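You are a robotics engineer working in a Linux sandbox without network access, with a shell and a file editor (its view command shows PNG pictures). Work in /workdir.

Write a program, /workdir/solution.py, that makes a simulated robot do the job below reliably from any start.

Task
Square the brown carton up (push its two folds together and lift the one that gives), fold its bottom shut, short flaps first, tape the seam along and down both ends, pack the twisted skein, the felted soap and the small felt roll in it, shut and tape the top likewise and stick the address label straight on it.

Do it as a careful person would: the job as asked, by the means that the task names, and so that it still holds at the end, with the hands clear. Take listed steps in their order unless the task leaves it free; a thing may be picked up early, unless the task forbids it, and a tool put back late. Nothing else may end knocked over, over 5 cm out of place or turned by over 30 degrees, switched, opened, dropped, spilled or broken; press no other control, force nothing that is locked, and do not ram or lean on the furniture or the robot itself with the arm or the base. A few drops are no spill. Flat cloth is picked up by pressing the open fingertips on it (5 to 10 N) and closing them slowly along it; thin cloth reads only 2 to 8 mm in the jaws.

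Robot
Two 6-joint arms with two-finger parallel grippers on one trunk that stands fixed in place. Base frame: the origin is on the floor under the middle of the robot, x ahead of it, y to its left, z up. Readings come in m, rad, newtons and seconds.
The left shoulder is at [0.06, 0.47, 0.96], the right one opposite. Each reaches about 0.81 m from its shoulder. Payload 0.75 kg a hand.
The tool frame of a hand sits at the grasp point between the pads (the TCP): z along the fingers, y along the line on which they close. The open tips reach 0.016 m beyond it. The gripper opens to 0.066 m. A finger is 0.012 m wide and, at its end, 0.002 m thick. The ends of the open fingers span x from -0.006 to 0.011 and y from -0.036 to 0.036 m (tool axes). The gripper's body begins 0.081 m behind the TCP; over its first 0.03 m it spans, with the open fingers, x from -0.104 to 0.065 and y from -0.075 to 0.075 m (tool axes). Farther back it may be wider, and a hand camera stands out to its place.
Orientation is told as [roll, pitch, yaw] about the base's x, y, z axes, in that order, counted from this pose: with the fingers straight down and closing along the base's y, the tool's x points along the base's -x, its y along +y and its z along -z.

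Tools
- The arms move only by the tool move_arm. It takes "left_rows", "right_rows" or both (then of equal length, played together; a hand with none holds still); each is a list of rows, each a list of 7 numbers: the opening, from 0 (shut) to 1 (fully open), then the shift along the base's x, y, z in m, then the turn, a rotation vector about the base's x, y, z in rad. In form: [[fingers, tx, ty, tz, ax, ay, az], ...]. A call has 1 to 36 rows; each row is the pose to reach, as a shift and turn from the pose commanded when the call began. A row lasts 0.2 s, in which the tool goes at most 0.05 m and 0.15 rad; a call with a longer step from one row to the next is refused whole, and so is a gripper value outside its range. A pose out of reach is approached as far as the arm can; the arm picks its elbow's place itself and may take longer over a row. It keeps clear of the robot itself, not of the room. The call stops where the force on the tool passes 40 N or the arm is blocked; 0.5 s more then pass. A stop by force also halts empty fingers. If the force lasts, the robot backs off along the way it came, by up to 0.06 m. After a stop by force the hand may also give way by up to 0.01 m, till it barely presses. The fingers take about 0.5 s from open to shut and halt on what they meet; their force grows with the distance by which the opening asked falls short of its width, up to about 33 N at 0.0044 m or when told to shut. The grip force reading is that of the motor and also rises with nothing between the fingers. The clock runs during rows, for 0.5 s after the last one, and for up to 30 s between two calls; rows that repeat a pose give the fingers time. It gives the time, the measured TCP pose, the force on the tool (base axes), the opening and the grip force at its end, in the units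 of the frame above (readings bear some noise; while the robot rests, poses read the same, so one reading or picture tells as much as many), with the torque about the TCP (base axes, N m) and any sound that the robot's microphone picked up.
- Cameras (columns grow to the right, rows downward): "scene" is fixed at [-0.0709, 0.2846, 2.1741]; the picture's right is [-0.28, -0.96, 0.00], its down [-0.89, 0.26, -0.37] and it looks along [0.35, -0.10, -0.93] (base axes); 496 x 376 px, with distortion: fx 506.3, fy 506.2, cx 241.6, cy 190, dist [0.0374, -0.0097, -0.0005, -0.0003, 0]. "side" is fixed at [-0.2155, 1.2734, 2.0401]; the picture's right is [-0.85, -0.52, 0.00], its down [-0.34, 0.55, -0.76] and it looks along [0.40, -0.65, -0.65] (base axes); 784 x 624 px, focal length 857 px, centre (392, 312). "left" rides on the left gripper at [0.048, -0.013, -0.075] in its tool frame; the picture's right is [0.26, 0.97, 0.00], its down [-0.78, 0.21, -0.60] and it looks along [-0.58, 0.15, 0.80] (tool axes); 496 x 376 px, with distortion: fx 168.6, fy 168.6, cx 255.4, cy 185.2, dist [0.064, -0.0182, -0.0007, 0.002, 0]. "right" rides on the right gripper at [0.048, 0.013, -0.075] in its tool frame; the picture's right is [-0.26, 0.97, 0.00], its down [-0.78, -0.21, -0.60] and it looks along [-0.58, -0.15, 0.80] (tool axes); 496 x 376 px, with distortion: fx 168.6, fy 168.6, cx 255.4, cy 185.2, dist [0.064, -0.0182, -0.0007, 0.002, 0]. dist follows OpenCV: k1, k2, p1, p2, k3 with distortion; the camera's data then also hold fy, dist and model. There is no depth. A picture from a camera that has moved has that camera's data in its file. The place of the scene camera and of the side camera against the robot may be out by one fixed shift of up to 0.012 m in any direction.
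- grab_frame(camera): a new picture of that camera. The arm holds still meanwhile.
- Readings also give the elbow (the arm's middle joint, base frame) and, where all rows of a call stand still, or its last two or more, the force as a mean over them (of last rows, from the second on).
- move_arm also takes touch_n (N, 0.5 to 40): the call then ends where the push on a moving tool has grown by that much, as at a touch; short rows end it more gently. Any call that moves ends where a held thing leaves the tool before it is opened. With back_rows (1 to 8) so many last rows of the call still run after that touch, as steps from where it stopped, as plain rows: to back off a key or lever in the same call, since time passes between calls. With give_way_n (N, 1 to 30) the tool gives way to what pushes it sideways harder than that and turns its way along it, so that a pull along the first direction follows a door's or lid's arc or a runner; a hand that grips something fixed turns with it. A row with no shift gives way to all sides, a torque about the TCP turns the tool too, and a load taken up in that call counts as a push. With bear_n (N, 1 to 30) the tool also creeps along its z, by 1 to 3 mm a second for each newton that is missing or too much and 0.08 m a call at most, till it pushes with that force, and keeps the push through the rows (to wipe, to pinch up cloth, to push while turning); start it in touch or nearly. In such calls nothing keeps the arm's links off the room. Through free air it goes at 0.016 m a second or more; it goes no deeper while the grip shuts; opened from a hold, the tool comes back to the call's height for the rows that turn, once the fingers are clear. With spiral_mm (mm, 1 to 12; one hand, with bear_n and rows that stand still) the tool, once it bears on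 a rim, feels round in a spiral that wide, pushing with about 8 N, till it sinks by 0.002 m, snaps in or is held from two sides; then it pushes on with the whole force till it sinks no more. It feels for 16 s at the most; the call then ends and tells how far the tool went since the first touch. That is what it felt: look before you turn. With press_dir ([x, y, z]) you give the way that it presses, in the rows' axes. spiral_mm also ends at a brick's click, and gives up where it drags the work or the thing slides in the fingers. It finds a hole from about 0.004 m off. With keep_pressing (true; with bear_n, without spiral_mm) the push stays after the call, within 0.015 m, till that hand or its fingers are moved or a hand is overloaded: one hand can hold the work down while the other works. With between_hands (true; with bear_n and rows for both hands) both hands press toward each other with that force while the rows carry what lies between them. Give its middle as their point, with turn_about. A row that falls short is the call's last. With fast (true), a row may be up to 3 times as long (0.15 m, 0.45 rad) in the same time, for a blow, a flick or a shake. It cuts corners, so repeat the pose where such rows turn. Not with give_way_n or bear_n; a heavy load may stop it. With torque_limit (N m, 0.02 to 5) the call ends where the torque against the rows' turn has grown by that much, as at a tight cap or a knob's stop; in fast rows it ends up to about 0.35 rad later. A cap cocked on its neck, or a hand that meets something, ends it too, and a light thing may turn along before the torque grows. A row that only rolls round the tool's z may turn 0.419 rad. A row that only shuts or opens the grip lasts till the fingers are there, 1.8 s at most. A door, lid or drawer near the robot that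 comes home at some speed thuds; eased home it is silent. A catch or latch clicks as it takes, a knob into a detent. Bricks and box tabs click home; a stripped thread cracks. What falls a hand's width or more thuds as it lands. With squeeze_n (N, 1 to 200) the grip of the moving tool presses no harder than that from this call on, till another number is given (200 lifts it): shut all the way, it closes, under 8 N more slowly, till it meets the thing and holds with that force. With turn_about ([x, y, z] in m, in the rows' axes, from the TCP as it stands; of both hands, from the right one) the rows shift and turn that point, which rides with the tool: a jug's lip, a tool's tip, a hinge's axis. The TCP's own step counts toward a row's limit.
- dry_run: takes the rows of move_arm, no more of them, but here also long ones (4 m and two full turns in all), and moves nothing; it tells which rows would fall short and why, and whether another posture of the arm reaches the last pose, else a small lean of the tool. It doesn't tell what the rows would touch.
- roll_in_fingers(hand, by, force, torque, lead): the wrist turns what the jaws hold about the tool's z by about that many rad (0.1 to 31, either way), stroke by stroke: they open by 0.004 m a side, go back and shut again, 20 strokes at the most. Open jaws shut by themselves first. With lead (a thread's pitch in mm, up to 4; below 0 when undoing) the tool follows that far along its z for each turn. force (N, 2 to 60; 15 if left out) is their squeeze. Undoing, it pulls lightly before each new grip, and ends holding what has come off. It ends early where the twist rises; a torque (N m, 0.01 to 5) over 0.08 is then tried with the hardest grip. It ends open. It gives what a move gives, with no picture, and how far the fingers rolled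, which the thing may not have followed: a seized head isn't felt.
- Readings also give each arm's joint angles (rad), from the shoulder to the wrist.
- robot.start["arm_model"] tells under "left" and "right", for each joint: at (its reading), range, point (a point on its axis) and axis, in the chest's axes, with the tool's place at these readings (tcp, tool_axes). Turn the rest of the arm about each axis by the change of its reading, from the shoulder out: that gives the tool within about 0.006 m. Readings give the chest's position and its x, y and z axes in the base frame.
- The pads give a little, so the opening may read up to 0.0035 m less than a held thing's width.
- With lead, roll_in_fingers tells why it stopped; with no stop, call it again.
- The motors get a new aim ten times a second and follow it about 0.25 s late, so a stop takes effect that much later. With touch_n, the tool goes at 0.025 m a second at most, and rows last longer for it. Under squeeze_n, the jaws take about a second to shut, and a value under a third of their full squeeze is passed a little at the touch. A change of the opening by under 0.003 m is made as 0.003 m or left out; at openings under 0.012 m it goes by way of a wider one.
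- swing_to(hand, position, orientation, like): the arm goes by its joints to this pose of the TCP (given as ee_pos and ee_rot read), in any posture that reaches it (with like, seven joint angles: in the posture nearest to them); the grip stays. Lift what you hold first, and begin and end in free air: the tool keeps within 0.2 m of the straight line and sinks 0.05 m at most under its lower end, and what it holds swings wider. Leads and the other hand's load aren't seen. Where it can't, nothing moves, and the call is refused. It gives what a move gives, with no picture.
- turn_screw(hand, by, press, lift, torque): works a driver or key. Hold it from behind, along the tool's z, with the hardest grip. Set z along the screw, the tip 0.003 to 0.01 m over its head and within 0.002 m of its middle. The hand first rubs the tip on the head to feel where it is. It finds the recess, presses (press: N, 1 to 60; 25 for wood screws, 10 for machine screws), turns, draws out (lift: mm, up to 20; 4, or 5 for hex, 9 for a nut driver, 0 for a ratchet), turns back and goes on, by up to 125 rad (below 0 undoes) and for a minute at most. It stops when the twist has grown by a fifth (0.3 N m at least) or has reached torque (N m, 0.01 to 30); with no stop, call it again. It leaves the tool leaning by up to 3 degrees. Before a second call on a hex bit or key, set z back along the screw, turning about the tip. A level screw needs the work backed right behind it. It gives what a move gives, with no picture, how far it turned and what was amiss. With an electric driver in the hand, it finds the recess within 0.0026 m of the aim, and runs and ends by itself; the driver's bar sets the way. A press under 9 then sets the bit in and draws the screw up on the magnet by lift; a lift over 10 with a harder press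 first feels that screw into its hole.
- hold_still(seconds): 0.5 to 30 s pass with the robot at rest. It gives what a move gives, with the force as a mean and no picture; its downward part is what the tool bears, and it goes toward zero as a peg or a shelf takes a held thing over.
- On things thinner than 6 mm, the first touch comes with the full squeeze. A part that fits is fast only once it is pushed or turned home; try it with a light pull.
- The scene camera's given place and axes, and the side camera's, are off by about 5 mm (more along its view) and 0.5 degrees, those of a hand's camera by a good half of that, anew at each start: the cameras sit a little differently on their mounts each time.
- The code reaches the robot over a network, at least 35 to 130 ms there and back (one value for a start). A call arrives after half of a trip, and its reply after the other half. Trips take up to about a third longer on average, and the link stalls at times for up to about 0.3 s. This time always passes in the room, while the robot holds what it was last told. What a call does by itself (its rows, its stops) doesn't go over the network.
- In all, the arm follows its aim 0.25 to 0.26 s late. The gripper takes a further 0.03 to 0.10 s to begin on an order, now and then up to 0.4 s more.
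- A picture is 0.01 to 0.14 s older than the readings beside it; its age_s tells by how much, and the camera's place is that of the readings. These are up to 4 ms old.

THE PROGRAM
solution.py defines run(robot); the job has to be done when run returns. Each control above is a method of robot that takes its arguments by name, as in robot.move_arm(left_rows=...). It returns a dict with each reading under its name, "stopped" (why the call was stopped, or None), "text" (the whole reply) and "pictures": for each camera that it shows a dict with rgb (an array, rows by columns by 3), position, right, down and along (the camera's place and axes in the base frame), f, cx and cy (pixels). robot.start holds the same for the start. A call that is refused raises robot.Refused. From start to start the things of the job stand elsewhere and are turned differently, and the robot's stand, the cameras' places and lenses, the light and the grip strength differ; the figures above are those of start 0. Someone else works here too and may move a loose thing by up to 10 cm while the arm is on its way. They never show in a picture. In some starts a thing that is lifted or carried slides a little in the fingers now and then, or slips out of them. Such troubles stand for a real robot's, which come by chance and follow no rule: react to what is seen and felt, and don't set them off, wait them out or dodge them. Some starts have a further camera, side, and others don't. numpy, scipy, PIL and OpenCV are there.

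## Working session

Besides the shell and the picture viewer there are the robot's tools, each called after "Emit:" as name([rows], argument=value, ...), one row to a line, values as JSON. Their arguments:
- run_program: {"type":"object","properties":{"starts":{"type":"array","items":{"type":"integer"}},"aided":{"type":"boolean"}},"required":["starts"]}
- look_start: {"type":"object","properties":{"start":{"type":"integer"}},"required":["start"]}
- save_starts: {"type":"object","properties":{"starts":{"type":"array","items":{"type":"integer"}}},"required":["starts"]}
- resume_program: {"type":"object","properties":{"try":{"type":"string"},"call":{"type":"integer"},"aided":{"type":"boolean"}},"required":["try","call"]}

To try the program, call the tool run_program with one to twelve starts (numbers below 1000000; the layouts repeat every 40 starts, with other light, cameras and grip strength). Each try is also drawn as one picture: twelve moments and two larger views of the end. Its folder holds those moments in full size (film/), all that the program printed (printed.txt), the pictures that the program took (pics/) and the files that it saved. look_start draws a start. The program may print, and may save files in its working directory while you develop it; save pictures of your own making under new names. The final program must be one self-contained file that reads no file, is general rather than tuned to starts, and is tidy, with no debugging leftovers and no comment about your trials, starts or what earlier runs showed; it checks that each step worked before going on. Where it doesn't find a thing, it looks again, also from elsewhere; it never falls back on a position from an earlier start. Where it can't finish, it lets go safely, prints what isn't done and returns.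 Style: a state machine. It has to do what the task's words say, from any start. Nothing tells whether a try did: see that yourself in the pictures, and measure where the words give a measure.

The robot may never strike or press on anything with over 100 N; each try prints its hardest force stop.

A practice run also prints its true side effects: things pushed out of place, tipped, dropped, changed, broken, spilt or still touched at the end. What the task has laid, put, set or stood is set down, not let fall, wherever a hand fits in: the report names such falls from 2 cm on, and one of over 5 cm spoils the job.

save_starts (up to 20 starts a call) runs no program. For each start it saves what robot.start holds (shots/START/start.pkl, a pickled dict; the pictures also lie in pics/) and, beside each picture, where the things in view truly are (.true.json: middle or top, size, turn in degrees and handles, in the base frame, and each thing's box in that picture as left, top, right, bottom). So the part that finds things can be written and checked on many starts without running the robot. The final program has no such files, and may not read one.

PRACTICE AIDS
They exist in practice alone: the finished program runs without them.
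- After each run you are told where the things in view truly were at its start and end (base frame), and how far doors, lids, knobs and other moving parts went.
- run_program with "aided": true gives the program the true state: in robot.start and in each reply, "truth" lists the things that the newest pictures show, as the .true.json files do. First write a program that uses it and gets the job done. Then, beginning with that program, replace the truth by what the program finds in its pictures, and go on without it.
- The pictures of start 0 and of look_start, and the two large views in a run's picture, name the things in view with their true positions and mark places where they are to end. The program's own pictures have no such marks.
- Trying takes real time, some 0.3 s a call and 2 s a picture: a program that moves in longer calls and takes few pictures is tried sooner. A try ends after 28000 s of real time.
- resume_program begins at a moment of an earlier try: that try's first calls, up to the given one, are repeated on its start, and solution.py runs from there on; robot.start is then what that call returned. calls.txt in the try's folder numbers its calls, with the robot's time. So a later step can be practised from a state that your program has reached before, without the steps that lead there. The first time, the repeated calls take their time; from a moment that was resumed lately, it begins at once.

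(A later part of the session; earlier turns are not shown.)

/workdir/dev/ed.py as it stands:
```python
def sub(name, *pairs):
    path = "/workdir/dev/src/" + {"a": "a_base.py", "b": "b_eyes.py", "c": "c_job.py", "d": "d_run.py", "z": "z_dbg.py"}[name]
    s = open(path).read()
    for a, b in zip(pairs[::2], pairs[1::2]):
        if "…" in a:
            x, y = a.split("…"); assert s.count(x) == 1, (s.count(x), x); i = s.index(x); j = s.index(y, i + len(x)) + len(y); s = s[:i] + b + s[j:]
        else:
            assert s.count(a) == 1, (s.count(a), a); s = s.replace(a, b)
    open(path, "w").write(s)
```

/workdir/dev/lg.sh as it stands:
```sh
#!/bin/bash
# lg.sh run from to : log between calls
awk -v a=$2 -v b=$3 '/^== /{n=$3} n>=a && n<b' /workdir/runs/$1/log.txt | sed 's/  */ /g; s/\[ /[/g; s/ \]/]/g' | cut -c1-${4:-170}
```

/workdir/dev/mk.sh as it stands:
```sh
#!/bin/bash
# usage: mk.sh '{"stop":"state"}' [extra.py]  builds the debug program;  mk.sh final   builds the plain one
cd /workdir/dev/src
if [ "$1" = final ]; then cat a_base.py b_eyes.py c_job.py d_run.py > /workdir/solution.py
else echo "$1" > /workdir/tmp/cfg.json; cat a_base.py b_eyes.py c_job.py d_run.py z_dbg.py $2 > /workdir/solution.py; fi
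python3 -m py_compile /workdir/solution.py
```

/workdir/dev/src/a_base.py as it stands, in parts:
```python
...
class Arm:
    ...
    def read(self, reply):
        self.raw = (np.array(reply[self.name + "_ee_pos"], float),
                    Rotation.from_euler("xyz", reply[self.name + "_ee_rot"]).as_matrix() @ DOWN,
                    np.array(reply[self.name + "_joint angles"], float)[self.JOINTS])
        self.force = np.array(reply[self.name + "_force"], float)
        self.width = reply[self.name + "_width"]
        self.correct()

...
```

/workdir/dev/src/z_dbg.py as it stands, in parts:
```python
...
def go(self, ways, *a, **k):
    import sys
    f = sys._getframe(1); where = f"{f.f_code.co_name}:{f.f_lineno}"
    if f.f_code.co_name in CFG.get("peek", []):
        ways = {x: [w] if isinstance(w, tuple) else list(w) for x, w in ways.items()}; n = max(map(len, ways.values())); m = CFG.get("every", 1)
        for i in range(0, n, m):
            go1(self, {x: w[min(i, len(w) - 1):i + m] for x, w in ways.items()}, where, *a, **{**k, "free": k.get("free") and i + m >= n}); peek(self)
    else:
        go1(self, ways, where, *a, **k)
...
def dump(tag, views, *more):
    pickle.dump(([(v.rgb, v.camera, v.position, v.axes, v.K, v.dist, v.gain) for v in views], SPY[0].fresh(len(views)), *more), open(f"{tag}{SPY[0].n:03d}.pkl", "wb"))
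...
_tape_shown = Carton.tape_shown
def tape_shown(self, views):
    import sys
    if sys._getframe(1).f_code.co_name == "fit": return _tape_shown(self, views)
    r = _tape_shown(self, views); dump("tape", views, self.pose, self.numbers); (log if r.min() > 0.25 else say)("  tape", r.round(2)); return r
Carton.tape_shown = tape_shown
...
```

Emit:
run_program(starts=[4,5,6,7], aided=true)

```text
start 4: the program ran to its end; ended at 1329 s after 765 calls; force stops 0; side effects: none; picture: runs/100_start4/film.png
truly, at the start (base frame, m): brown carton middle [0.415, 0.21, 0.742], turned -90.0 degrees; twisted skein middle [0.376, 0.577, 0.758], turned -174.0 degrees; brown carton inside top [0.37, 0.21, 0.813], turned -90.0 degrees; felted soap middle [0.362, 0.468, 0.756], turned -18.0 degrees; small felt roll middle [0.534, 0.409, 0.759], turned 97.0 degrees; address label middle [0.445, -0.31, 0.815], turned -90.0 degrees; brown carton back bottom flap middle [0.329, 0.07, 0.751], turned to 0.0 degrees (shut 90.0, open 0.0); brown carton right bottom flap middle [0.333, 0.035, 0.744], turned to -0.0 degrees (shut 90.0, open 0.0); brown carton back wall middle [0.415, 0.07, 0.751], turned to 178.0 degrees (shut 90.0, open 0.0); brown carton right wall middle [0.415, 0.035, 0.744], turned to 2.0 degrees (shut 90.0, open 0.0); brown carton front bottom flap middle [0.329, 0.21, 0.742], turned to 0.0 degrees (shut 90.0, open 0.0); brown carton left bottom flap middle [0.333, 0.245, 0.748], turned to 0.0 degrees (shut 90.0, open 0.0); brown carton back top flap middle [0.501, 0.07, 0.751], turned to 0.0 degrees (shut 90.0, open 0.0); brown carton right top flap middle [0.497, 0.035, 0.744], turned to -0.0 degrees (shut 90.0, open 0.0); brown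 carton left wall middle [0.415, 0.245, 0.748], turned to 2.0 degrees (shut 90.0, open 0.0); leaflet middle [0.634, 0.42, 0.887], turned -90.0 degrees
truly, at the end (base frame, m): brown carton middle [0.354, 0.003, 0.792], turned 155.0 degrees; twisted skein middle [0.343, 0.038, 0.766], turned 157.0 degrees; brown carton inside top [0.385, 0.068, 0.748], turned 155.0 degrees; felted soap middle [0.375, 0.107, 0.762], turned -25.0 degrees; small felt roll middle [0.347, 0.076, 0.789], turned 158.0 degrees; address label middle [0.445, -0.31, 0.815], turned -90.0 degrees; brown carton back top flap middle [0.412, 0.14, 0.878], turned to -9.0 degrees (shut 90.0, open 0.0); brown carton front top flap middle [0.366, 0.028, 0.865], turned to 51.4 degrees (shut 90.0, open 0.0); brown carton right top flap middle [0.318, 0.101, 0.842], turned to 84.8 degrees (shut 90.0, open 0.0); brown carton left top flap middle [0.446, 0.037, 0.831], turned to 103.0 degrees (shut 90.0, open 0.0); brown carton back wall middle [0.41, 0.135, 0.792], turned to 92.8 degrees (shut 90.0, open 0.0); brown carton right wall middle [0.285, 0.115, 0.792], turned to 87.2 degrees (shut 90.0, open 0.0); teal tape gun middle [0.436, -0.147, 0.769], turned 7.0 degrees; brown carton left wall middle [0.479, 0.024, 0.792], turned to 87.2 degrees (shut 90.0, open 0.0); brown carton right bottom flap middle [0.318, 0.101, 0.745], turned to 89.7 degrees (shut 90.0, open 0.0); brown carton front bottom flap middle [0.369, 0.035, 0.742], turned to 90.0 degrees (shut 90.0, open 0.0)
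truly, parts that move: brown carton back bottom flap turns from 90 (shut) to 0 (open) degrees: 0 at the start, -15.2 to 90.7 on the way, 90 at the end; brown carton right bottom flap turns from 90 (shut) to 0 (open) degrees: -0 at the start, -0 to 172 on the way, 89.7 at the end; brown carton back wall turns from 90 (shut) to 0 (open) degrees: 178 at the start, 45 to 178 on the way, 92.8 at the end; brown carton right wall turns from 90 (shut) to 0 (open) degrees: 2 at the start, 2 to 135 on the way, 87.2 at the end; brown carton front bottom flap turns from 90 (shut) to 0 (open) degrees: 0 at the start, -13 to 90.9 on the way, 90 at the end; brown carton left bottom flap turns from 90 (shut) to 0 (open) degrees: 0 at the start, -2 to 113.5 on the way, 89.7 at the end; brown carton back top flap turns from 90 (shut) to 0 (open) degrees: 0 at the start, -79.1 to 1.4 on the way, -9 at the end; brown carton right top flap turns from 90 (shut) to 0 (open) degrees: -0 at the start, -1.8 to 113.1 on the way, 84.8 at the end
tape [ 0.    0.16 -0.03  0.15  0.19  0.02  0.07 -0.    0.01 -0.    0.  ]
  tape [-0.01  0.02 -0.   -0.06  0.04 -0.01  0.    -inf  -inf  0.06  -inf]
  tape [ 0.03  0.01  0.1   0.12  0.02 -0.02  0.    -inf  -inf  0.09  -inf]
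  tape [ 0.04  0.01  0.11  0.11  0.02 -0.02  0.    -inf  -inf  0.07  -inf]
  tape [ 0.02  0.01  0.07  0.1  -0.   -0.02 -0.01  -inf  -inf  -inf  -inf]
  tape [ 0.01  0.09  0.3   0.06  0.05 -0.01 -0.    -inf  -inf  -inf  -inf]
  tape [ 0.03  0.01  0.1   0.11  0.03 -0.02  0.    -inf  -inf  0.09  -inf]
  tape [ 0.13  0.07  0.01  0.04  0.1   0.03 -0.03  -inf  -inf  -inf  -inf]
  tape [ 0.07  0.05  0.05 -0.01 -0.02  0.04  0.03  -inf  -inf  -inf  0.01]
  FIT 730 upr 0.386 0.069 -26 sh3 q0.76 2,-0,-0@105/103 2,0,-0@-9/-8 2,0,-0@102/104 2,-1,-0@65/91
fold_right: the right flap has not gone down
  tape [ 0.07  0.04  0.02  0.02  0.11  0.02  0.02  -inf  -inf  0.01 -0.01]
  tape [0.11 0.14 0.03 0.05 0.03 0.02 0.02 -inf -inf 0.05 -inf]
  tape [ 0.02  0.01  0.03  0.12  0.02 -0.01  0.    -inf  -inf  0.03  -inf]
  tape [ 0.01  0.02  0.13  0.13  0.02 -0.01  0.    -inf  -inf  0.04  -inf]
  tape [ 0.06  0.02  0.08  0.1   0.02 -0.01  0.    -inf  -inf  0.04  -inf]
  tape [ 0.01  0.09  0.33  0.08  0.06 -0.01  0.01  -inf  -inf  -inf  -inf]
  tape [ 0.04  0.02  0.13  0.13  0.02 -0.02  0.    -inf  -inf  0.04  -inf]
  tape [0.06 0.06 0.04 0.   0.01 0.04 0.03 -inf -inf 0.11 0.  ]
  tape [ 0.11  0.06  0.21  0.06  0.04 -0.03 -0.    -inf  -inf  -inf  -inf]
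  FIT 755 upr 0.385 0.068 -25 sh3 q0.72 3,-0,-0@104/103 2,0,-0@-9/-9 2,-0,-0@103/104 3,-1,-0@65/91
fold_right: the right flap has not gone down
  tape [ 0.06  0.06  0.06  0.02  0.07  0.02  0.02  -inf  -inf  0.03 -0.01]
survey@0 make_room@31 inspect_lying@37 make_room@41 square@41 inspect_lying@60 stand_up@64 far@78 spread@105 far@117 near@145 right@172 recover@181 inspect@187 near@191 right@200 recover@209 inspect@215 near@219 right@228 left@234 take_gun@241 right_gun@248 tape@253 put_gun@282 check_tape@287 left@295 take_gun@302 right_gun@309 tape@314 put_gun@343 check_tape@348 left@356 take_gun@363 right_gun@370 tape@375 put_gun@404 check_tape@409 left@417 take_gun@424 right_gun@431 tape@436 put_gun@465 check_tape@470 left@478 take_gun@485 right_gun@492 tape@495 put_gun@524 check_tape@529 tip_over@537 set_upright@559 spread@573 pick@585 stow@595 pick@607 stow@617 pick@630 stow@641 pick@651 gather@657 far@669 near@697 right@724 recover@730 inspect@736 near@740 right@749 recover@755 inspect@761 near@765 -> fold_near

start 5: the program ran to its end; ended at 1103 s after 611 calls; force stops 1, the hardest at 40 N; side effects: order back top is still touched; picture: runs/100_start5/film.png
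truly, at the start (base frame, m): brown carton middle [0.422, 0.247, 0.742], turned -72.0 degrees; twisted skein middle [0.352, 0.605, 0.758], turned 81.0 degrees; brown carton inside top [0.379, 0.233, 0.813], turned -72.0 degrees; felted soap middle [0.432, 0.432, 0.756], turned -76.0 degrees; small felt roll middle [0.483, 0.611, 0.759], turned 141.0 degrees; address label middle [0.499, -0.306, 0.815], turned -103.0 degrees; brown carton back bottom flap middle [0.383, 0.087, 0.751], turned to 0.0 degrees (shut 90.0, open 0.0); brown carton front bottom flap middle [0.34, 0.221, 0.742], turned to 0.0 degrees (shut 90.0, open 0.0); brown carton back wall middle [0.465, 0.114, 0.751], turned to 178.0 degrees (shut 90.0, open 0.0); brown carton left bottom flap middle [0.333, 0.255, 0.748], turned to 0.0 degrees (shut 90.0, open 0.0); brown carton left wall middle [0.411, 0.281, 0.748], turned to 2.0 degrees (shut 90.0, open 0.0); brown carton back top flap middle [0.547, 0.141, 0.751], turned to 0.0 degrees (shut 90.0, open 0.0); teal tape gun middle [0.539, -0.127, 0.769], turned 11.0 degrees; brown carton front top flap middle [0.504, 0.274, 0.742], turned to 0.0 degrees (shut 90.0, open 0.0); brown carton left top flap middle [0.489, 0.306, 0.748], turned to 0.0 degrees (shut 90.0, open 0.0); leaflet middle [0.638, 0.352, 0.887], turned -85.0 degrees
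truly, at the end (base frame, m): brown carton middle [0.419, 0.167, 0.917], turned 81.0 degrees; twisted skein middle [0.457, 0.189, 0.905], turned 81.0 degrees; brown carton inside top [0.497, 0.172, 0.949], turned 81.0 degrees; felted soap middle [0.491, 0.233, 0.922], turned -99.0 degrees; small felt roll middle [0.428, 0.212, 0.918], turned 81.0 degrees; address label middle [0.499, -0.306, 0.815], turned -103.0 degrees; brown carton back top flap middle [0.444, 0.225, 1.018], turned to 89.9 degrees (shut 90.0, open 0.0); brown carton front top flap middle [0.4, 0.197, 0.967], turned to 89.9 degrees (shut 90.0, open 0.0); brown carton left top flap middle [0.42, 0.143, 1.02], turned to 101.7 degrees (shut 90.0, open 0.0); brown carton back wall middle [0.505, 0.216, 1.021], turned to 92.7 degrees (shut 90.0, open 0.0); brown carton left wall middle [0.447, 0.098, 1.019], turned to 87.3 degrees (shut 90.0, open 0.0); brown carton back bottom flap middle [0.524, 0.186, 0.97], turned to 89.7 degrees (shut 90.0, open 0.0); brown carton left bottom flap middle [0.488, 0.111, 0.978], turned to 89.6 degrees (shut 90.0, open 0.0); brown carton front bottom flap middle [0.48, 0.158, 0.919], turned to 89.7 degrees (shut 90.0, open 0.0); teal tape gun middle [0.537, -0.126, 0.769], turned 14.0 degrees; leaflet middle [0.638, 0.352, 0.887], turned -85.0 degrees
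truly, parts that move: brown carton back bottom flap turns from 90 (shut) to 0 (open) degrees: 0 at the start, 0 to 90.4 on the way, 89.7 at the end; brown carton front bottom flap turns from 90 (shut) to 0 (open) degrees: 0 at the start, -5.9 to 90.6 on the way, 89.7 at the end; brown carton back wall turns from 90 (shut) to 0 (open) degrees: 178 at the start, 45 to 178 on the way, 92.7 at the end; brown carton left bottom flap turns from 90 (shut) to 0 (open) degrees: 0 at the start, -1.8 to 105.8 on the way, 89.6 at the end; brown carton left wall turns from 90 (shut) to 0 (open) degrees: 2 at the start, 2 to 135 on the way, 87.3 at the end; brown carton back top flap turns from 90 (shut) to 0 (open) degrees: 0 at the start, -76.2 to 90.4 on the way, 89.9 at the end; brown carton front top flap turns from 90 (shut) to 0 (open) degrees: 0 at the start, -80.5 to 90.7 on the way, 89.9 at the end; brown carton left top flap turns from 90 (shut) to 0 (open) degrees: 0 at the start, -2.3 to 172 on the way, 101.7 at the end
0.59 -0.02  0.01  0.02  -inf  -inf  0.01 -0.02]
  FIT 593 upr 0.603 -0.161 -42 sh-1 q0.48 ? ? ? ?
inspect: the carton does not show as it should
  tape [ 0.    0.03 -0.01  0.22  0.31 -0.    0.28  -inf  -inf  0.04  0.03]
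  tape [ 0.03 -0.    0.13  0.31  0.16  0.28  0.29  -inf  -inf -0.07 -0.07]
  tape [-0.01  0.06  0.    0.17 -0.02  0.28  0.04  -inf  -inf  -inf  -inf]
  tape [ 0.03  0.01  0.28  0.29  0.13  0.31  0.06  -inf  -inf -0.06 -0.07]
  tape [-0.    0.04  0.01  0.02  0.29  0.3   0.29  -inf  -inf -0.32 -0.3 ]
  tape [-0.01  0.06  0.03  0.28  0.01  0.2   0.29  -inf  -inf  0.04 -0.01]
  tape [ 0.09  0.08  0.15  0.16 -0.01  0.05  0.11  -inf  -inf  0.3   0.33]
  FIT 603 upr 0.409 0.004 -23 sh6 q0.38 ? ? ? ?
  tape [-0.03  0.02 -0.    0.02  0.33  0.36  0.31  -inf  -inf -0.34 -0.34]
  tape [-0.02 -0.04  0.03  0.04 -0.01  0.34  0.31  -inf  -inf -0.13 -0.1 ]
  tape [-0.01  0.04  0.04 -0.01  0.34  0.32  0.32  -inf  -inf -0.1  -0.07]
  tape [-0.02  0.02  0.01 -0.01  0.03  0.32  0.31  -inf  -inf -0.05 -0.09]
  tape [ 0.01  0.03  0.3   0.99  0.58  0.24 -0.01  -inf  -inf -0.01 -0.01]
  tape [ 0.05 -0.04  0.34  0.28  0.21  0.26  0.22  -inf  -inf -0.02  0.02]
  tape [ 0.01  0.01 -0.33  0.71  0.2   0.31  0.34  -inf  -inf  0.02  0.02]
  FIT 607 upr 0.386 0.148 -44 sh6 q0.40 ? ? ? ?
  tape [-0.03 -0.02  0.01  0.11  0.07  0.06  0.    -inf  -inf  -inf  -inf]
  tape [ 0.05 -0.02  0.04  0.    0.17 -0.    0.13  -inf  -inf  -inf  -inf]
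  tape [ 0.01  0.1   0.02  0.01  0.01  0.08  0.04 -0.    0.01  -inf  -inf]
  tape [0.01 0.15 0.05 0.01 0.2  0.05 0.02 -inf -inf -inf -inf]
  tape [ 0.33 -0.86  0.52  0.42  0.06  0.1  -0.02  -inf  -inf -0.   -0.  ]
  tape [ 0.04  0.39 -0.11 -0.65  0.44  0.04  0.08  -inf  -inf -0.27 -0.29]
  tape [ 0.09 -0.01  0.01  0.04  0.3  -0.    0.05  -inf  -inf  -inf  -inf]
  FIT 611 upr 0.604 -0.142 -32 sh-1 q0.47 ? ? ? ?
inspect: the carton does not show as it should
survey@0 make_room@31 inspect_lying@37 make_room@41 square@41 inspect_lying@60 stand_up@64 far@78 far@105 near@131 right@158 left@164 take_gun@171 right_gun@178 tape@181 put_gun@210 check_tape@215 left@223 take_gun@230 right_gun@237 tape@240 put_gun@269 check_tape@274 tip_over@282 set_upright@304 spread@318 pick@330 stow@339 pick@351 stow@363 pick@376 stow@385 pick@395 gather@401 far@413 near@441 right@468 left@474 take_gun@481 right_gun@488 tape@491 recover@519 inspect@527 recover@539 inspect@545 recover@557 inspect@563 recover@575 inspect@581 recover@593 inspect@599 recover@611 -> recover

start 6: the program ran to its end; ended at 837 s after 459 calls; force stops 0; side effects: none; picture: runs/100_start6/film.png
truly, at the start (base frame, m): brown carton middle [0.515, 0.11, 0.742], turned -90.0 degrees; twisted skein middle [0.471, 0.307, 0.758], turned 158.0 degrees; brown carton inside top [0.47, 0.11, 0.813], turned -90.0 degrees; felted soap middle [0.503, 0.471, 0.756], turned 102.0 degrees; small felt roll middle [0.379, 0.472, 0.759], turned -114.0 degrees; address label middle [0.545, -0.41, 0.815], turned -90.0 degrees; brown carton back bottom flap middle [0.429, -0.03, 0.751], turned to 0.0 degrees (shut 90.0, open 0.0); brown carton right bottom flap middle [0.433, -0.065, 0.744], turned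 to -0.0 degrees (shut 90.0, open 0.0); brown carton left bottom flap middle [0.433, 0.145, 0.748], turned to 0.0 degrees (shut 90.0, open 0.0); brown carton front bottom flap middle [0.429, 0.11, 0.742], turned to 0.0 degrees (shut 90.0, open 0.0); brown carton left wall middle [0.515, 0.145, 0.748], turned to 2.0 degrees (shut 90.0, open 0.0); brown carton back wall middle [0.515, -0.03, 0.751], turned to 178.0 degrees (shut 90.0, open 0.0); leaflet middle [0.734, 0.32, 0.887], turned -90.0 degrees; brown carton right wall middle [0.515, -0.065, 0.744], turned to 2.0 degrees (shut 90.0, open 0.0); brown carton left top flap middle [0.597, 0.145, 0.748], turned to 0.0 degrees (shut 90.0, open 0.0); brown carton front top flap middle [0.601, 0.11, 0.742], turned to 0.0 degrees (shut 90.0, open 0.0)
truly, at the end (base frame, m): brown carton middle [0.375, -0.072, 0.861], turned -28.0 degrees; twisted skein middle [0.471, 0.307, 0.758], turned 158.0 degrees; brown carton inside top [0.409, -0.009, 0.906], turned -28.0 degrees; felted soap middle [0.503, 0.471, 0.756], turned 102.0 degrees; small felt roll middle [0.379, 0.472, 0.759], turned -114.0 degrees; address label middle [0.545, -0.41, 0.815], turned -90.0 degrees; brown carton left bottom flap middle [0.348, 0.022, 0.908], turned to 90.0 degrees (shut 90.0, open 0.0); brown carton right bottom flap middle [0.475, -0.043, 0.906], turned to 94.0 degrees (shut 90.0, open 0.0); brown carton left wall middle [0.317, 0.04, 0.861], turned to 87.6 degrees (shut 90.0, open 0.0); brown carton right wall middle [0.506, -0.06, 0.861], turned to 87.6 degrees (shut 90.0, open 0.0); brown carton front bottom flap middle [0.392, -0.041, 0.912], turned to 90.3 degrees (shut 90.0, open 0.0); brown carton back bottom flap middle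 [0.431, 0.02, 0.912], turned to 90.3 degrees (shut 90.0, open 0.0); brown carton back wall middle [0.448, 0.052, 0.861], turned to 92.4 degrees (shut 90.0, open 0.0); teal tape gun middle [0.55, -0.254, 0.769], turned 5.0 degrees; brown carton left top flap middle [0.317, 0.041, 0.779], turned to -1.1 degrees (shut 90.0, open 0.0); brown carton right top flap middle [0.505, -0.06, 0.779], turned to 0.8 degrees (shut 90.0, open 0.0)
truly, parts that move: brown carton back bottom flap turns from 90 (shut) to 0 (open) degrees: 0 at the start, -16.4 to 90.4 on the way, 90.3 at the end; brown carton right bottom flap turns from 90 (shut) to 0 (open) degrees: -0 at the start, -0 to 172 on the way, 94 at the end; brown carton left bottom flap turns from 90 (shut) to 0 (open) degrees: 0 at the start, -2.6 to 107.7 on the way, 90 at the end; brown carton front bottom flap turns from 90 (shut) to 0 (open) degrees: 0 at the start, -16.9 to 90.7 on the way, 90.3 at the end; brown carton left wall turns from 90 (shut) to 0 (open) degrees: 2 at the start, 2 to 135 on the way, 87.6 at the end; brown carton back wall turns from 90 (shut) to 0 (open) degrees: 178 at the start, 45 to 178 on the way, 92.4 at the end; brown carton right wall turns from 90 (shut) to 0 (open) degrees: 2 at the start, 2 to 135 on the way, 87.6 at the end; brown carton left top flap turns from 90 (shut) to 0 (open) degrees: 0 at the start, -1.8 to 0 on the way, -1.1 at the end
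0.57  0.21  -inf  -inf -0.56 -0.25]
  tape [0.54 0.51 0.49 0.49 0.53 0.54 0.53 -inf -inf 0.26 0.27]
  tape [ 0.52  0.55  0.49  0.48  0.48  0.48  0.48 -0.02 -0.03  0.77  0.78]
  tape [0.71 0.62 0.47 0.49 0.54 0.56 0.58 -inf -inf 0.55 0.5 ]
  tape [0.69 0.62 0.53 0.5  0.54 0.56 0.57 -inf -inf 0.6  0.52]
  tape [0.64 0.6  0.49 0.51 0.56 0.57 0.47 -inf -inf 0.61 0.55]
  tape [0.65 0.6  0.46 0.49 0.54 0.55 0.59 -inf -inf 0.55 0.52]
  tape [0.68 0.63 0.47 0.5  0.54 0.55 0.55 -inf -inf 0.61 0.56]
  tape [ 0.08  0.09 -0.   -0.1  -0.06  0.53  0.6   0.02 -0.05  -inf  -inf]
  tape [-0.13  0.04 -0.17  0.36  0.55  0.57  0.3   -inf  -inf -0.56 -0.3 ]
  tape [0.54 0.51 0.49 0.49 0.51 0.54 0.54 -inf -inf 0.25 0.28]
  tape [ 0.54  0.55  0.51  0.48  0.48  0.48  0.5  -0.02 -0.02  0.81  0.71]
  tape [0.68 0.62 0.47 0.48 0.51 0.58 0.54 -inf -inf 0.6  0.53]
  tape [0.67 0.64 0.52 0.47 0.52 0.56 0.55 -inf -inf 0.55 0.51]
  tape [0.54 0.54 0.47 0.46 0.51 0.58 0.54 -inf -inf 0.09 0.12]
  tape [0.65 0.62 0.47 0.48 0.52 0.43 0.14 -inf -inf 0.63 0.51]
  tape [0.68 0.62 0.52 0.46 0.53 0.55 0.53 -inf -inf 0.59 0.53]
  tape [ 0.12  0.08 -0.   -0.11 -0.06  0.54  0.58 -0.01 -0.04  -inf  -inf]
  tape [ 0.43 -0.07 -0.03  0.22  0.5   0.56  0.55  -inf  -inf -0.11 -0.18]
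  tape [0.54 0.5  0.5  0.49 0.55 0.57 0.53 -inf -inf 0.27 0.27]
  tape [ 0.53  0.56  0.5   0.46  0.48  0.49  0.49 -0.01 -0.03  0.75  0.78]
  tape [0.69 0.6  0.47 0.48 0.53 0.55 0.55 -inf -inf 0.54 0.47]
  tape [0.72 0.6  0.47 0.48 0.54 0.55 0.55 -inf -inf 0.57 0.48]
  tape [0.61 0.62 0.47 0.49 0.53 0.55 0.56 -inf -inf 0.54 0.5 ]
  tape [0.65 0.6  0.52 0.5  0.56 0.44 0.2  -inf -inf 0.58 0.52]
  tape [0.72 0.61 0.46 0.5  0.53 0.57 0.57 -inf -inf 0.56 0.52]
  tape [ 0.04  0.1   0.   -0.11 -0.07  0.55  0.61 -0.01 -0.06  -inf  -inf]
  tape [0.65 0.6  0.51 0.5  0.52 0.31 0.17 -inf -inf 0.59 0.52]
  tape [0.53 0.49 0.49 0.49 0.53 0.56 0.54 -inf -inf 0.26 0.25]
  tape [ 0.51  0.55  0.49  0.47  0.48  0.49  0.49 -0.02 -0.03  0.76  0.83]
survey@0 make_room@31 inspect_lying@37 make_room@41 square@41 inspect_lying@60 stand_up@64 spread@82 far@94 near@121 right@148 left@154 take_gun@161 right_gun@168 tape@173 put_gun@202 check_tape@207 left@215 take_gun@222 right_gun@229 tape@234 put_gun@263 check_tape@268 left@276 take_gun@283 right_gun@290 tape@295 put_gun@324 check_tape@329 left@337 take_gun@344 right_gun@351 tape@356 put_gun@385 check_tape@390 left@398 take_gun@405 right_gun@412 tape@417 put_gun@446 check_tape@451 left@459 -> fold_left

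start 7: the program ran to its end; ended at 868 s after 528 calls; force stops 0; side effects: none; picture: runs/100_start7/film.png
truly, at the start (base frame, m): brown carton middle [0.365, 0.09, 0.742], turned -71.0 degrees; twisted skein middle [0.337, 0.307, 0.758], turned -175.0 degrees; brown carton inside top [0.323, 0.076, 0.813], turned -71.0 degrees; felted soap middle [0.495, 0.262, 0.756], turned 169.0 degrees; small felt roll middle [0.389, 0.438, 0.759], turned -119.0 degrees; address label middle [0.535, -0.46, 0.815], turned -86.0 degrees; leaflet middle [0.634, 0.27, 0.887], turned -90.0 degrees; brown carton back bottom flap middle [0.329, -0.07, 0.751], turned to 0.0 degrees (shut 90.0, open 0.0); brown carton left top flap middle [0.431, 0.151, 0.748], turned to 0.0 degrees (shut 90.0, open 0.0); brown carton back wall middle [0.411, -0.042, 0.751], turned to 178.0 degrees (shut 90.0, open 0.0); brown carton left wall middle [0.354, 0.124, 0.748], turned to 2.0 degrees (shut 90.0, open 0.0); brown carton front top flap middle [0.447, 0.119, 0.742], turned to 0.0 degrees (shut 90.0, open 0.0); brown carton front bottom flap middle [0.283, 0.062, 0.742], turned to 0.0 degrees (shut 90.0, open 0.0); brown carton back top flap middle [0.492, -0.013, 0.751], turned to 0.0 degrees (shut 90.0, open 0.0); brown carton left bottom flap middle [0.276, 0.097, 0.748], turned to 0.0 degrees (shut 90.0, open 0.0); teal tape gun middle [0.422, -0.276, 0.769], turned -4.0 degrees
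truly, at the end (base frame, m): brown carton middle [0.326, -0.063, 0.861], turned -24.0 degrees; twisted skein middle [0.337, 0.307, 0.758], turned -175.0 degrees; brown carton inside top [0.355, 0.002, 0.906], turned -24.0 degrees; felted soap middle [0.495, 0.262, 0.756], turned 169.0 degrees; small felt roll middle [0.389, 0.438, 0.759], turned -119.0 degrees; address label middle [0.535, -0.46, 0.815], turned -86.0 degrees; brown carton left bottom flap middle [0.292, 0.029, 0.908], turned to 90.0 degrees (shut 90.0, open 0.0); brown carton right bottom flap middle [0.425, -0.027, 0.9], turned to 102.6 degrees (shut 90.0, open 0.0); brown carton left wall middle [0.26, 0.045, 0.861], turned to 87.2 degrees (shut 90.0, open 0.0); brown carton right wall middle [0.456, -0.042, 0.861], turned to 87.2 degrees (shut 90.0, open 0.0); brown carton front bottom flap middle [0.34, -0.031, 0.912], turned to 90.3 degrees (shut 90.0, open 0.0); brown carton back bottom flap middle [0.376, 0.033, 0.912], turned to 90.3 degrees (shut 90.0, open 0.0); brown carton back wall middle [0.39, 0.066, 0.861], turned to 92.8 degrees (shut 90.0, open 0.0); teal tape gun middle [0.421, -0.274, 0.769], turned -8.0 degrees; brown carton left top flap middle [0.26, 0.045, 0.779], turned to -1.0 degrees (shut 90.0, open 0.0); brown carton right top flap middle [0.456, -0.042, 0.779], turned to -1.1 degrees (shut 90.0, open 0.0)
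truly, parts that move: brown carton back bottom flap turns from 90 (shut) to 0 (open) degrees: 0 at the start, -17.2 to 90.4 on the way, 90.3 at the end; brown carton left top flap turns from 90 (shut) to 0 (open) degrees: 0 at the start, -1.3 to 0 on the way, -1 at the end; brown carton back wall turns from 90 (shut) to 0 (open) degrees: 178 at the start, 45 to 178 on the way, 92.8 at the end; brown carton left wall turns from 90 (shut) to 0 (open) degrees: 2 at the start, 2 to 135 on the way, 87.2 at the end; brown carton front top flap turns from 90 (shut) to 0 (open) degrees: 0 at the start, 0 to 17 on the way, 5.4 at the end; brown carton front bottom flap turns from 90 (shut) to 0 (open) degrees: 0 at the start, -13.8 to 90.8 on the way, 90.3 at the end; brown carton back top flap turns from 90 (shut) to 0 (open) degrees: 0 at the start, -4.2 to 2 on the way, 0.5 at the end; brown carton left bottom flap turns from 90 (shut) to 0 (open) degrees: 0 at the start, -1.9 to 110.9 on the way, 90 at the end
.11  0.01 -0.    0.01  0.02  -inf  -inf -0.   -0.02]
  tape [0.54 0.52 0.51 0.45 0.41 0.36 0.35 -inf -inf 0.12 0.12]
  tape [ 0.53  0.57  0.51  0.49  0.48  0.46  0.43 -0.02 -0.03  0.79  0.81]
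  tape [0.59 0.58 0.39 0.14 0.39 0.35 0.43 -inf -inf 0.63 0.57]
  tape [0.62 0.58 0.39 0.18 0.38 0.35 0.45 -inf -inf 0.68 0.6 ]
  tape [0.26 0.59 0.41 0.21 0.39 0.35 0.41 -inf -inf 0.75 0.6 ]
  tape [0.66 0.57 0.4  0.13 0.4  0.35 0.41 -inf -inf 0.61 0.55]
  tape [0.54 0.53 0.49 0.45 0.4  0.37 0.36 -inf -inf 0.14 0.1 ]
  tape [ 0.53  0.55  0.5   0.51  0.48  0.45  0.44 -0.01 -0.03  0.81  0.75]
  tape [0.51 0.55 0.4  0.16 0.39 0.35 0.42 -inf -inf 0.67 0.59]
  tape [0.6  0.58 0.39 0.19 0.39 0.35 0.46 -inf -inf 0.72 0.61]
  tape [0.6  0.57 0.42 0.16 0.4  0.35 0.41 -inf -inf 0.63 0.57]
  tape [0.63 0.56 0.4  0.16 0.39 0.36 0.43 -inf -inf 0.61 0.57]
  tape [0.62 0.58 0.39 0.22 0.39 0.35 0.47 -inf -inf 0.73 0.62]
  tape [ 0.51  0.55  0.43  0.32  0.35  0.07  0.07  -inf  -inf  0.04 -0.01]
  tape [ 0.01  0.06 -0.04  0.09  0.19  0.14  0.08  -inf  -inf -0.04 -0.  ]
  tape [0.55 0.52 0.5  0.46 0.41 0.36 0.37 -inf -inf 0.1  0.11]
  tape [ 0.53  0.55  0.51  0.49  0.49  0.46  0.44 -0.02 -0.03  0.76  0.76]
  tape [0.53 0.59 0.4  0.15 0.39 0.35 0.42 -inf -inf 0.62 0.56]
  tape [0.65 0.59 0.37 0.2  0.39 0.34 0.48 -inf -inf 0.7  0.65]
  tape [0.34 0.6  0.41 0.19 0.39 0.34 0.43 -inf -inf 0.72 0.58]
  tape [0.55 0.51 0.38 0.12 0.4  0.35 0.4  -inf -inf 0.59 0.56]
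  tape [0.64 0.59 0.37 0.21 0.39 0.34 0.48 -inf -inf 0.77 0.6 ]
  tape [ 0.22 -0.05  0.02  0.35  0.37  0.33  0.47  -inf  -inf -0.34 -0.32]
  tape [0.48 0.6  0.42 0.46 0.35 0.02 0.1  -inf -inf 0.68 0.57]
  tape [0.54 0.53 0.5  0.45 0.41 0.35 0.38 -inf -inf 0.1  0.09]
  tape [ 0.53  0.54  0.51  0.49  0.48  0.44  0.43 -0.02 -0.04  0.8   0.8 ]
  tape [0.51 0.56 0.4  0.15 0.39 0.36 0.43 -inf -inf 0.69 0.55]
  tape [0.55 0.52 0.5  0.46 0.41 0.37 0.38 -inf -inf 0.08 0.05]
  tape [ 0.53  0.56  0.51  0.49  0.48  0.45  0.42 -0.02 -0.03  0.77  0.75]
survey@0 make_room@31 square@31 inspect_lying@50 stand_up@54 far@68 spread@95 far@107 far@134 far@159 near@187 right@214 left@223 take_gun@230 right_gun@237 tape@242 put_gun@271 check_tape@276 left@284 take_gun@291 right_gun@298 tape@303 put_gun@332 check_tape@337 left@345 take_gun@352 right_gun@359 tape@364 put_gun@393 check_tape@398 left@406 take_gun@413 right_gun@420 tape@425 put_gun@454 check_tape@459 left@467 take_gun@474 right_gun@481 tape@486 put_gun@515 check_tape@520 left@528 -> fold_left
```

```bash
cd /workdir; cat > tmp/e.py <<'E'
exec(open('dev/ed.py').read())
sub("z", '''    r = _tape_shown(self, views); dump("tape"''', '''    import sys
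    if sys._getframe(1).f_code.co_name == "fit": return _tape_shown(self, views)
    r = _tape_shown(self, views); dump("tape"''')
E
python3 tmp/e.py; ls runs/100_start6/tape21* runs/100_start7/tape28* runs/100_start5/tape2[28]* runs/100_start4/tape29*; python3 dev/faces.py runs/100_start6/tape215.pkl runs/100_start7/tape284.pkl runs/100_start5/tape223.pkl runs/100_start5/tape282.pkl runs/100_start4/tape295.pkl; dev/lg.sh 100_start6 173 202 150 | head -50
```

```text
runs/100_start4/tape291.pkl
runs/100_start4/tape295.pkl
runs/100_start5/tape223.pkl
runs/100_start5/tape282.pkl
runs/100_start6/tape211.pkl
runs/100_start6/tape215.pkl
runs/100_start7/tape280.pkl
runs/100_start7/tape284.pkl
== tape 173
 choose right [] [0.4 0.5 0.8 0.7 1. -0.7] 0.40
 [174 330s travel:511] r [0.586 -0.095 1.146] e[1 -2 3] r1 F[-11 -5 -10] w0.0217
 held 32 roller [0.16 0.033 0.104] q0.77
 [176 334s roll_tape:1676] r [0.586 -0.093 1.036] e[1 0 1] r0 F[1 0 0] w0.0217
 held 32 roller [0.161 0.033 0.103] q0.76
 [178 336s roll_tape:1676] r [0.549 -0.069 1.025] e[-9 9 -7] r3 F[14 3 -4] w0.0217
 held 30 roller [0.164 0.03 0.1] q0.77
 [180 339s roll_tape:1676] r [0.508 -0.042 1.084] e[-8 12 -7] r4 F[14 4 -4] w0.0217
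 held 30 roller [0.165 0.03 0.098] q0.78
 [182 343s roll_tape:1676] r [0.452 -0.019 1.106] e[1 -2 -2] r0 F[6 7 0] w0.0217
 heard rip
 held 31 roller [0.162 0.03 0.101] q0.77
 [184 344s roll_tape:1676] r [0.431 -0.006 1.104] e[3 -3 -2] r2 F[1 0 0] w0.0217
 held 32 roller [0.162 0.031 0.102] q0.78
 [186 346s roll_tape:1676] r [0.418 0.003 1.109] e[6 -3 -1] r2 F[0 0 1] w0.0217
 heard rip
 rips2
 [187 349s tape:1701] l [0.389 0.108 0.961] e[0 0 -1] r0 F[5 -6 -1] w0.0517
 choose left [-90.0] [0.5 0.8 0.9 0.8 1.5 -0.] 0.09
 [188 353s travel:511] l [0.454 0.047 0.966] e[1 0 1] r0 F[-10 6 -2] w0.0
 [189 354s steady:1689] l [0.442 0.027 0.927] e[-1 -2 1] r0 F[2 0 2] w0.0
 [190 355s steady:1690] l [0.441 0.029 0.908] e[-2 0 -7] r1 F[1 1 13] w0.0
 held 31 roller [0.163 0.031 0.101] q0.77
 [192 358s roll_tape:1676] r [0.352 0.041 1.103] e[6 -2 -3] r3 F[0 -6 3] w0.0217
 heard rip, rip
 held 32 roller [0.162 0.03 0.102] q0.78
 [194 363s roll_tape:1676] r [0.256 0.098 1.074] e[4 1 -6] r2 F[0 -5 1] w0.0217
 heard rip, rip, rip
 held 31 roller [0.162 0.03 0.102] q0.78
 [196 367s roll_tape:1676] r [0.18 0.139 1.036] e[1 1 -1] r2 F[0 1 -2] w0.0217
 heard rip, rip
 rips7
 held 33 roller [0.159 0.033 0.107] q0.78
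 [198 369s roll_tape:1676] r [0.198 0.132 1.017] e[8 0 0] r5 F[-4 2 -2] w0.0222
 heard rip
 held 35 roller [0.155 0.043 0.109] q0.78
 [200 371s roll_tape:1676] r [0.2 0.131 0.994] e[10 -2 1] r5 F[-2 -4 -3] w0.0232
 heard rip
 rips2
 [201 374s tape:1706] r [0.197 0.127 1.171] e[-1 -2 1] r2 F[1 -11 -9] w0.0223
 heard snap
 [202 376s tape:1709] l [0.482 0.101 0.961] e[1 2 -7] r1 F[-6 3 -2] w0.0658
```

View /workdir/tmp/a.png

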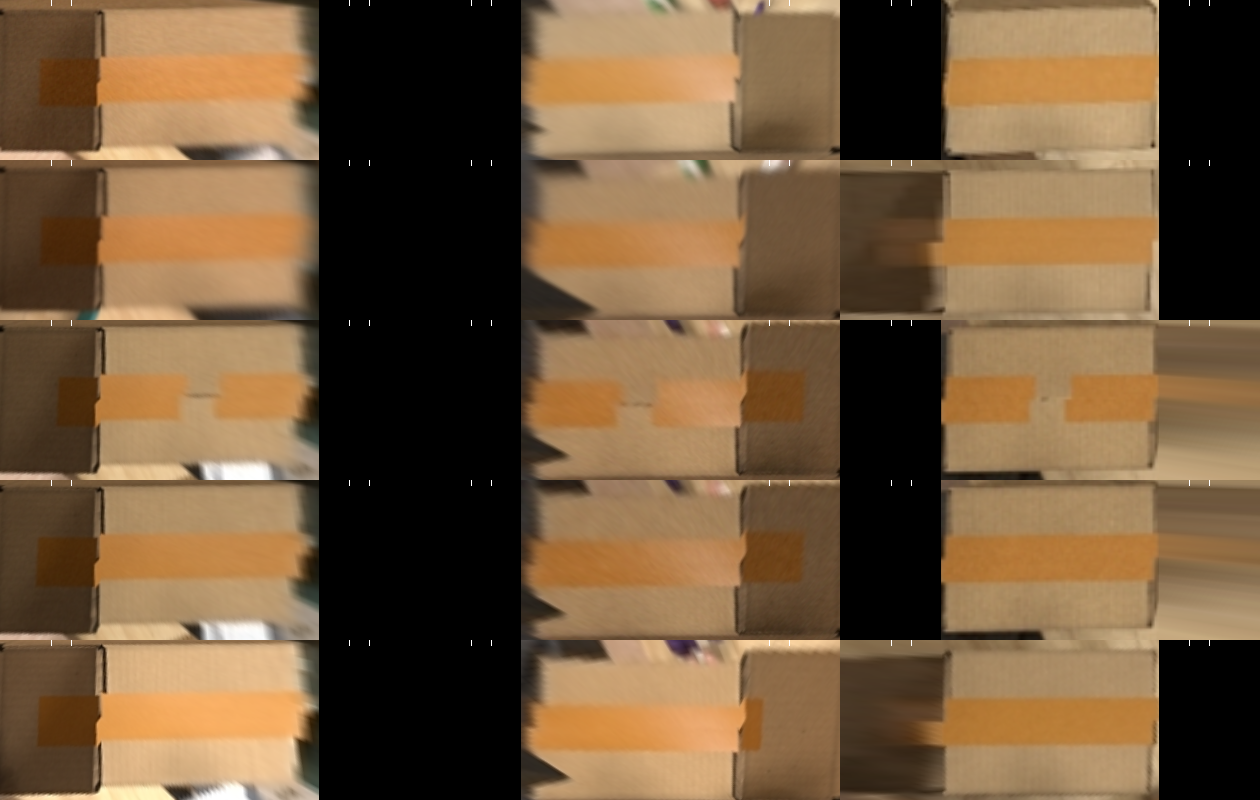

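```bash
cd /workdir; dev/mk.sh '{"stop":"put_gun","peek":["roll_tape"],"cams":["scene","right"]}'; for r in 100_start5:181 100_start4:253 100_start4:495 100_start7:242 098_start2:270 ; do echo $r; dev/lg.sh ${r%:*} $((${r#*:}-3)) $((${r#*:}+2)) 150 | awk '/== tape/{f=1} f' | grep -v -e choose -e travel | sed -n 3,15p | sed 's/roll_tape:[0-9]*//; s/roller//' | tr '\n' '|' | cut -c1-700; echo; done
```

```text
100_start5:181
 [184 319s ] r [0.547 -0.025 1.038] e[0 0 -3] r0 F[4 3 -2] w0.0217| held 31  [0.17 0.037 0.102] q0.77| [186 321s ] r [0.51 -0.004 1.034] e[-8 9 -5] r3 F[15 5 -5] w0.0217| held 32  [0.169 0.033 0.104] q0.76| [188 325s ] r [0.464 0.015 1.09] e[-10 8 -7] r5 F[11 5 -4] w0.0217| heard rip, rip| held 32  [0.169 0.032 0.105] q0.76| [190 328s ] r [0.402 0.039 1.112] e[-1 0 -2] r1 F[6 10 1] w0.0217| heard rip| held 32  [0.165 0.037 0.103] q0.68| [192 330s ] r [0.383 0.045 1.107] e[4 -3 -2] r2 F[4 6 5] w0.0217| held 33  [0.167 0.033 0.106] q0.76| [194 331s ] r [0.368 0.055 1.114] e[6 -3 -2] r2 F[-2 -7 1] w0.0217|

100_start4:253
 [256 427s ] r [0.531 0.004 1.041] e[0 0 1] r0 F[1 0 -2] w0.0218| held 23  [0.177 0.034 0.077] q0.76| [258 430s ] r [0.491 0.026 1.03] e[-10 11 -5] r4 F[13 5 -6] w0.0218| held 24  [0.176 0.03 0.08] q0.76| [260 433s ] r [0.446 0.038 1.087] e[-9 6 -7] r4 F[14 7 -4] w0.0218| heard rip| held 25  [0.175 0.029 0.081] q0.75| [262 436s ] r [0.384 0.057 1.109] e[-1 -2 -1] r1 F[6 8 1] w0.0218| heard rip| held 25  [0.175 0.03 0.082] q0.77| [264 438s ] r [0.362 0.065 1.106] e[4 -4 -2] r2 F[6 6 3] w0.0218| heard rip| held 22  [0.179 0.034 0.071] q0.76|

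100_start4:495
 [498 862s ] r [0.529 -0.006 1.028] e[1 2 -6] r0 F[5 4 -2] w0.0218| held 35  [0.156 0.035 0.109] q0.78| [500 864s ] r [0.491 0.013 1.023] e[-8 9 -7] r3 F[15 6 -4] w0.0218| held 35  [0.157 0.032 0.11] q0.78| [502 867s ] r [0.446 0.028 1.084] e[-9 7 -6] r4 F[13 8 -2] w0.0218| heard rip| held 35  [0.158 0.031 0.108] q0.78| [504 871s ] r [0.386 0.046 1.104] e[1 -2 -3] r0 F[6 9 0] w0.0218| heard rip| held 36  [0.155 0.032 0.112] q0.78| [506 872s ] r [0.362 0.054 1.102] e[3 -4 -3] r2 F[0 0 0] w0.0218| heard rip| held 36  [0.155 0.032 0.112] q0.78|

100_start7:242
 [245 389s ] r [0.541 -0.064 1.038] e[0 2 2] r0 F[0 0 -1] w0.0217| held 34  [0.16 0.038 0.105] q0.77| [247 391s ] r [0.501 -0.042 1.026] e[-11 11 -6] r3 F[13 5 -6] w0.0217| held 35  [0.159 0.034 0.108] q0.77| [249 394s ] r [0.458 -0.023 1.086] e[-11 9 -4] r4 F[11 6 -3] w0.0217| held 35  [0.159 0.033 0.109] q0.76| [251 398s ] r [0.399 -0.002 1.105] e[-1 -1 -3] r1 F[6 8 0] w0.0217| held 36  [0.157 0.032 0.112] q0.77| [253 399s ] r [0.377 0.009 1.104] e[2 -3 -2] r1 F[-1 -6 -3] w0.0217| heard rip| held 36  [0.156 0.032 0.113] q0.77| [255 401s ] r [0.36 0.017 1.109] e[2 -2 -1] r1 F[-1 -3 -2] w0.0217| heard rip|

098_start2:270
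```

Emit:
resume_program(try="100_start6", call=173, aided=true)

```text
start 6: the program ran to its end; ended at 386 s after 84 calls; force stops 0; side effects: order gun is still touched; picture: runs/101_start6/film.png
truly, at the start (base frame, m): brown carton middle [0.515, 0.11, 0.742], turned -90.0 degrees; twisted skein middle [0.471, 0.307, 0.758], turned 158.0 degrees; brown carton inside top [0.47, 0.11, 0.813], turned -90.0 degrees; felted soap middle [0.503, 0.471, 0.756], turned 102.0 degrees; small felt roll middle [0.379, 0.472, 0.759], turned -114.0 degrees; address label middle [0.545, -0.41, 0.815], turned -90.0 degrees; brown carton back bottom flap middle [0.429, -0.03, 0.751], turned to 0.0 degrees (shut 90.0, open 0.0); brown carton right bottom flap middle [0.433, -0.065, 0.744], turned to -0.0 degrees (shut 90.0, open 0.0); brown carton left bottom flap middle [0.433, 0.145, 0.748], turned to 0.0 degrees (shut 90.0, open 0.0); brown carton front bottom flap middle [0.429, 0.11, 0.742], turned to 0.0 degrees (shut 90.0, open 0.0); brown carton left wall middle [0.515, 0.145, 0.748], turned to 2.0 degrees (shut 90.0, open 0.0); brown carton back wall middle [0.515, -0.03, 0.751], turned to 178.0 degrees (shut 90.0, open 0.0); leaflet middle [0.734, 0.32, 0.887], turned -90.0 degrees; brown carton right wall middle [0.515, -0.065, 0.744], turned to 2.0 degrees (shut 90.0, open 0.0); brown carton left top flap middle [0.597, 0.145, 0.748], turned to 0.0 degrees (shut 90.0, open 0.0); brown carton front top flap middle [0.601, 0.11, 0.742], turned to 0.0 degrees (shut 90.0, open 0.0)
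truly, at the end (base frame, m): brown carton middle [0.373, -0.066, 0.861], turned -29.0 degrees; twisted skein middle [0.471, 0.307, 0.758], turned 158.0 degrees; brown carton inside top [0.407, -0.003, 0.906], turned -29.0 degrees; felted soap middle [0.503, 0.471, 0.756], turned 102.0 degrees; small felt roll middle [0.379, 0.472, 0.759], turned -114.0 degrees; address label middle [0.545, -0.41, 0.815], turned -90.0 degrees; teal tape gun middle [0.232, 0.091, 1.148], turned -35.0 degrees; brown carton back bottom flap middle [0.429, 0.027, 0.912], turned to 90.3 degrees (shut 90.0, open 0.0); brown carton back wall middle [0.446, 0.058, 0.861], turned to 92.1 degrees (shut 90.0, open 0.0); brown carton right bottom flap middle [0.473, -0.037, 0.906], turned to 94.1 degrees (shut 90.0, open 0.0); brown carton left bottom flap middle [0.346, 0.029, 0.908], turned to 90.0 degrees (shut 90.0, open 0.0); brown carton front bottom flap middle [0.39, -0.035, 0.912], turned to 90.3 degrees (shut 90.0, open 0.0); brown carton right wall middle [0.503, -0.055, 0.861], turned to 87.9 degrees (shut 90.0, open 0.0); brown carton back top flap middle [0.446, 0.058, 0.775], turned to 0.3 degrees (shut 90.0, open 0.0); brown carton left wall middle [0.316, 0.047, 0.861], turned to 87.9 degrees (shut 90.0, open 0.0); brown carton right top flap middle [0.503, -0.055, 0.779], turned to 0.9 degrees (shut 90.0, open 0.0)
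truly, parts that move: brown carton back bottom flap turns from 90 (shut) to 0 (open) degrees: 0 at the start, -16.4 to 90.4 on the way, 90.3 at the end; brown carton right bottom flap turns from 90 (shut) to 0 (open) degrees: -0 at the start, -0 to 172 on the way, 94.1 at the end; brown carton left bottom flap turns from 90 (shut) to 0 (open) degrees: 0 at the start, -2.6 to 107.7 on the way, 90 at the end; brown carton front bottom flap turns from 90 (shut) to 0 (open) degrees: 0 at the start, -16.9 to 90.7 on the way, 90.3 at the end; brown carton left wall turns from 90 (shut) to 0 (open) degrees: 2 at the start, 2 to 135 on the way, 87.9 at the end; brown carton back wall turns from 90 (shut) to 0 (open) degrees: 178 at the start, 45 to 178 on the way, 92.1 at the end; brown carton right wall turns from 90 (shut) to 0 (open) degrees: 2 at the start, 2 to 135 on the way, 87.9 at the end; brown carton left top flap turns from 90 (shut) to 0 (open) degrees: 0 at the start, -1.8 to 0 on the way, -1.2 at the end
resumed 100_start6/state173.key tape 0.001
tape@173 put_gun@213 -> put_gun
```

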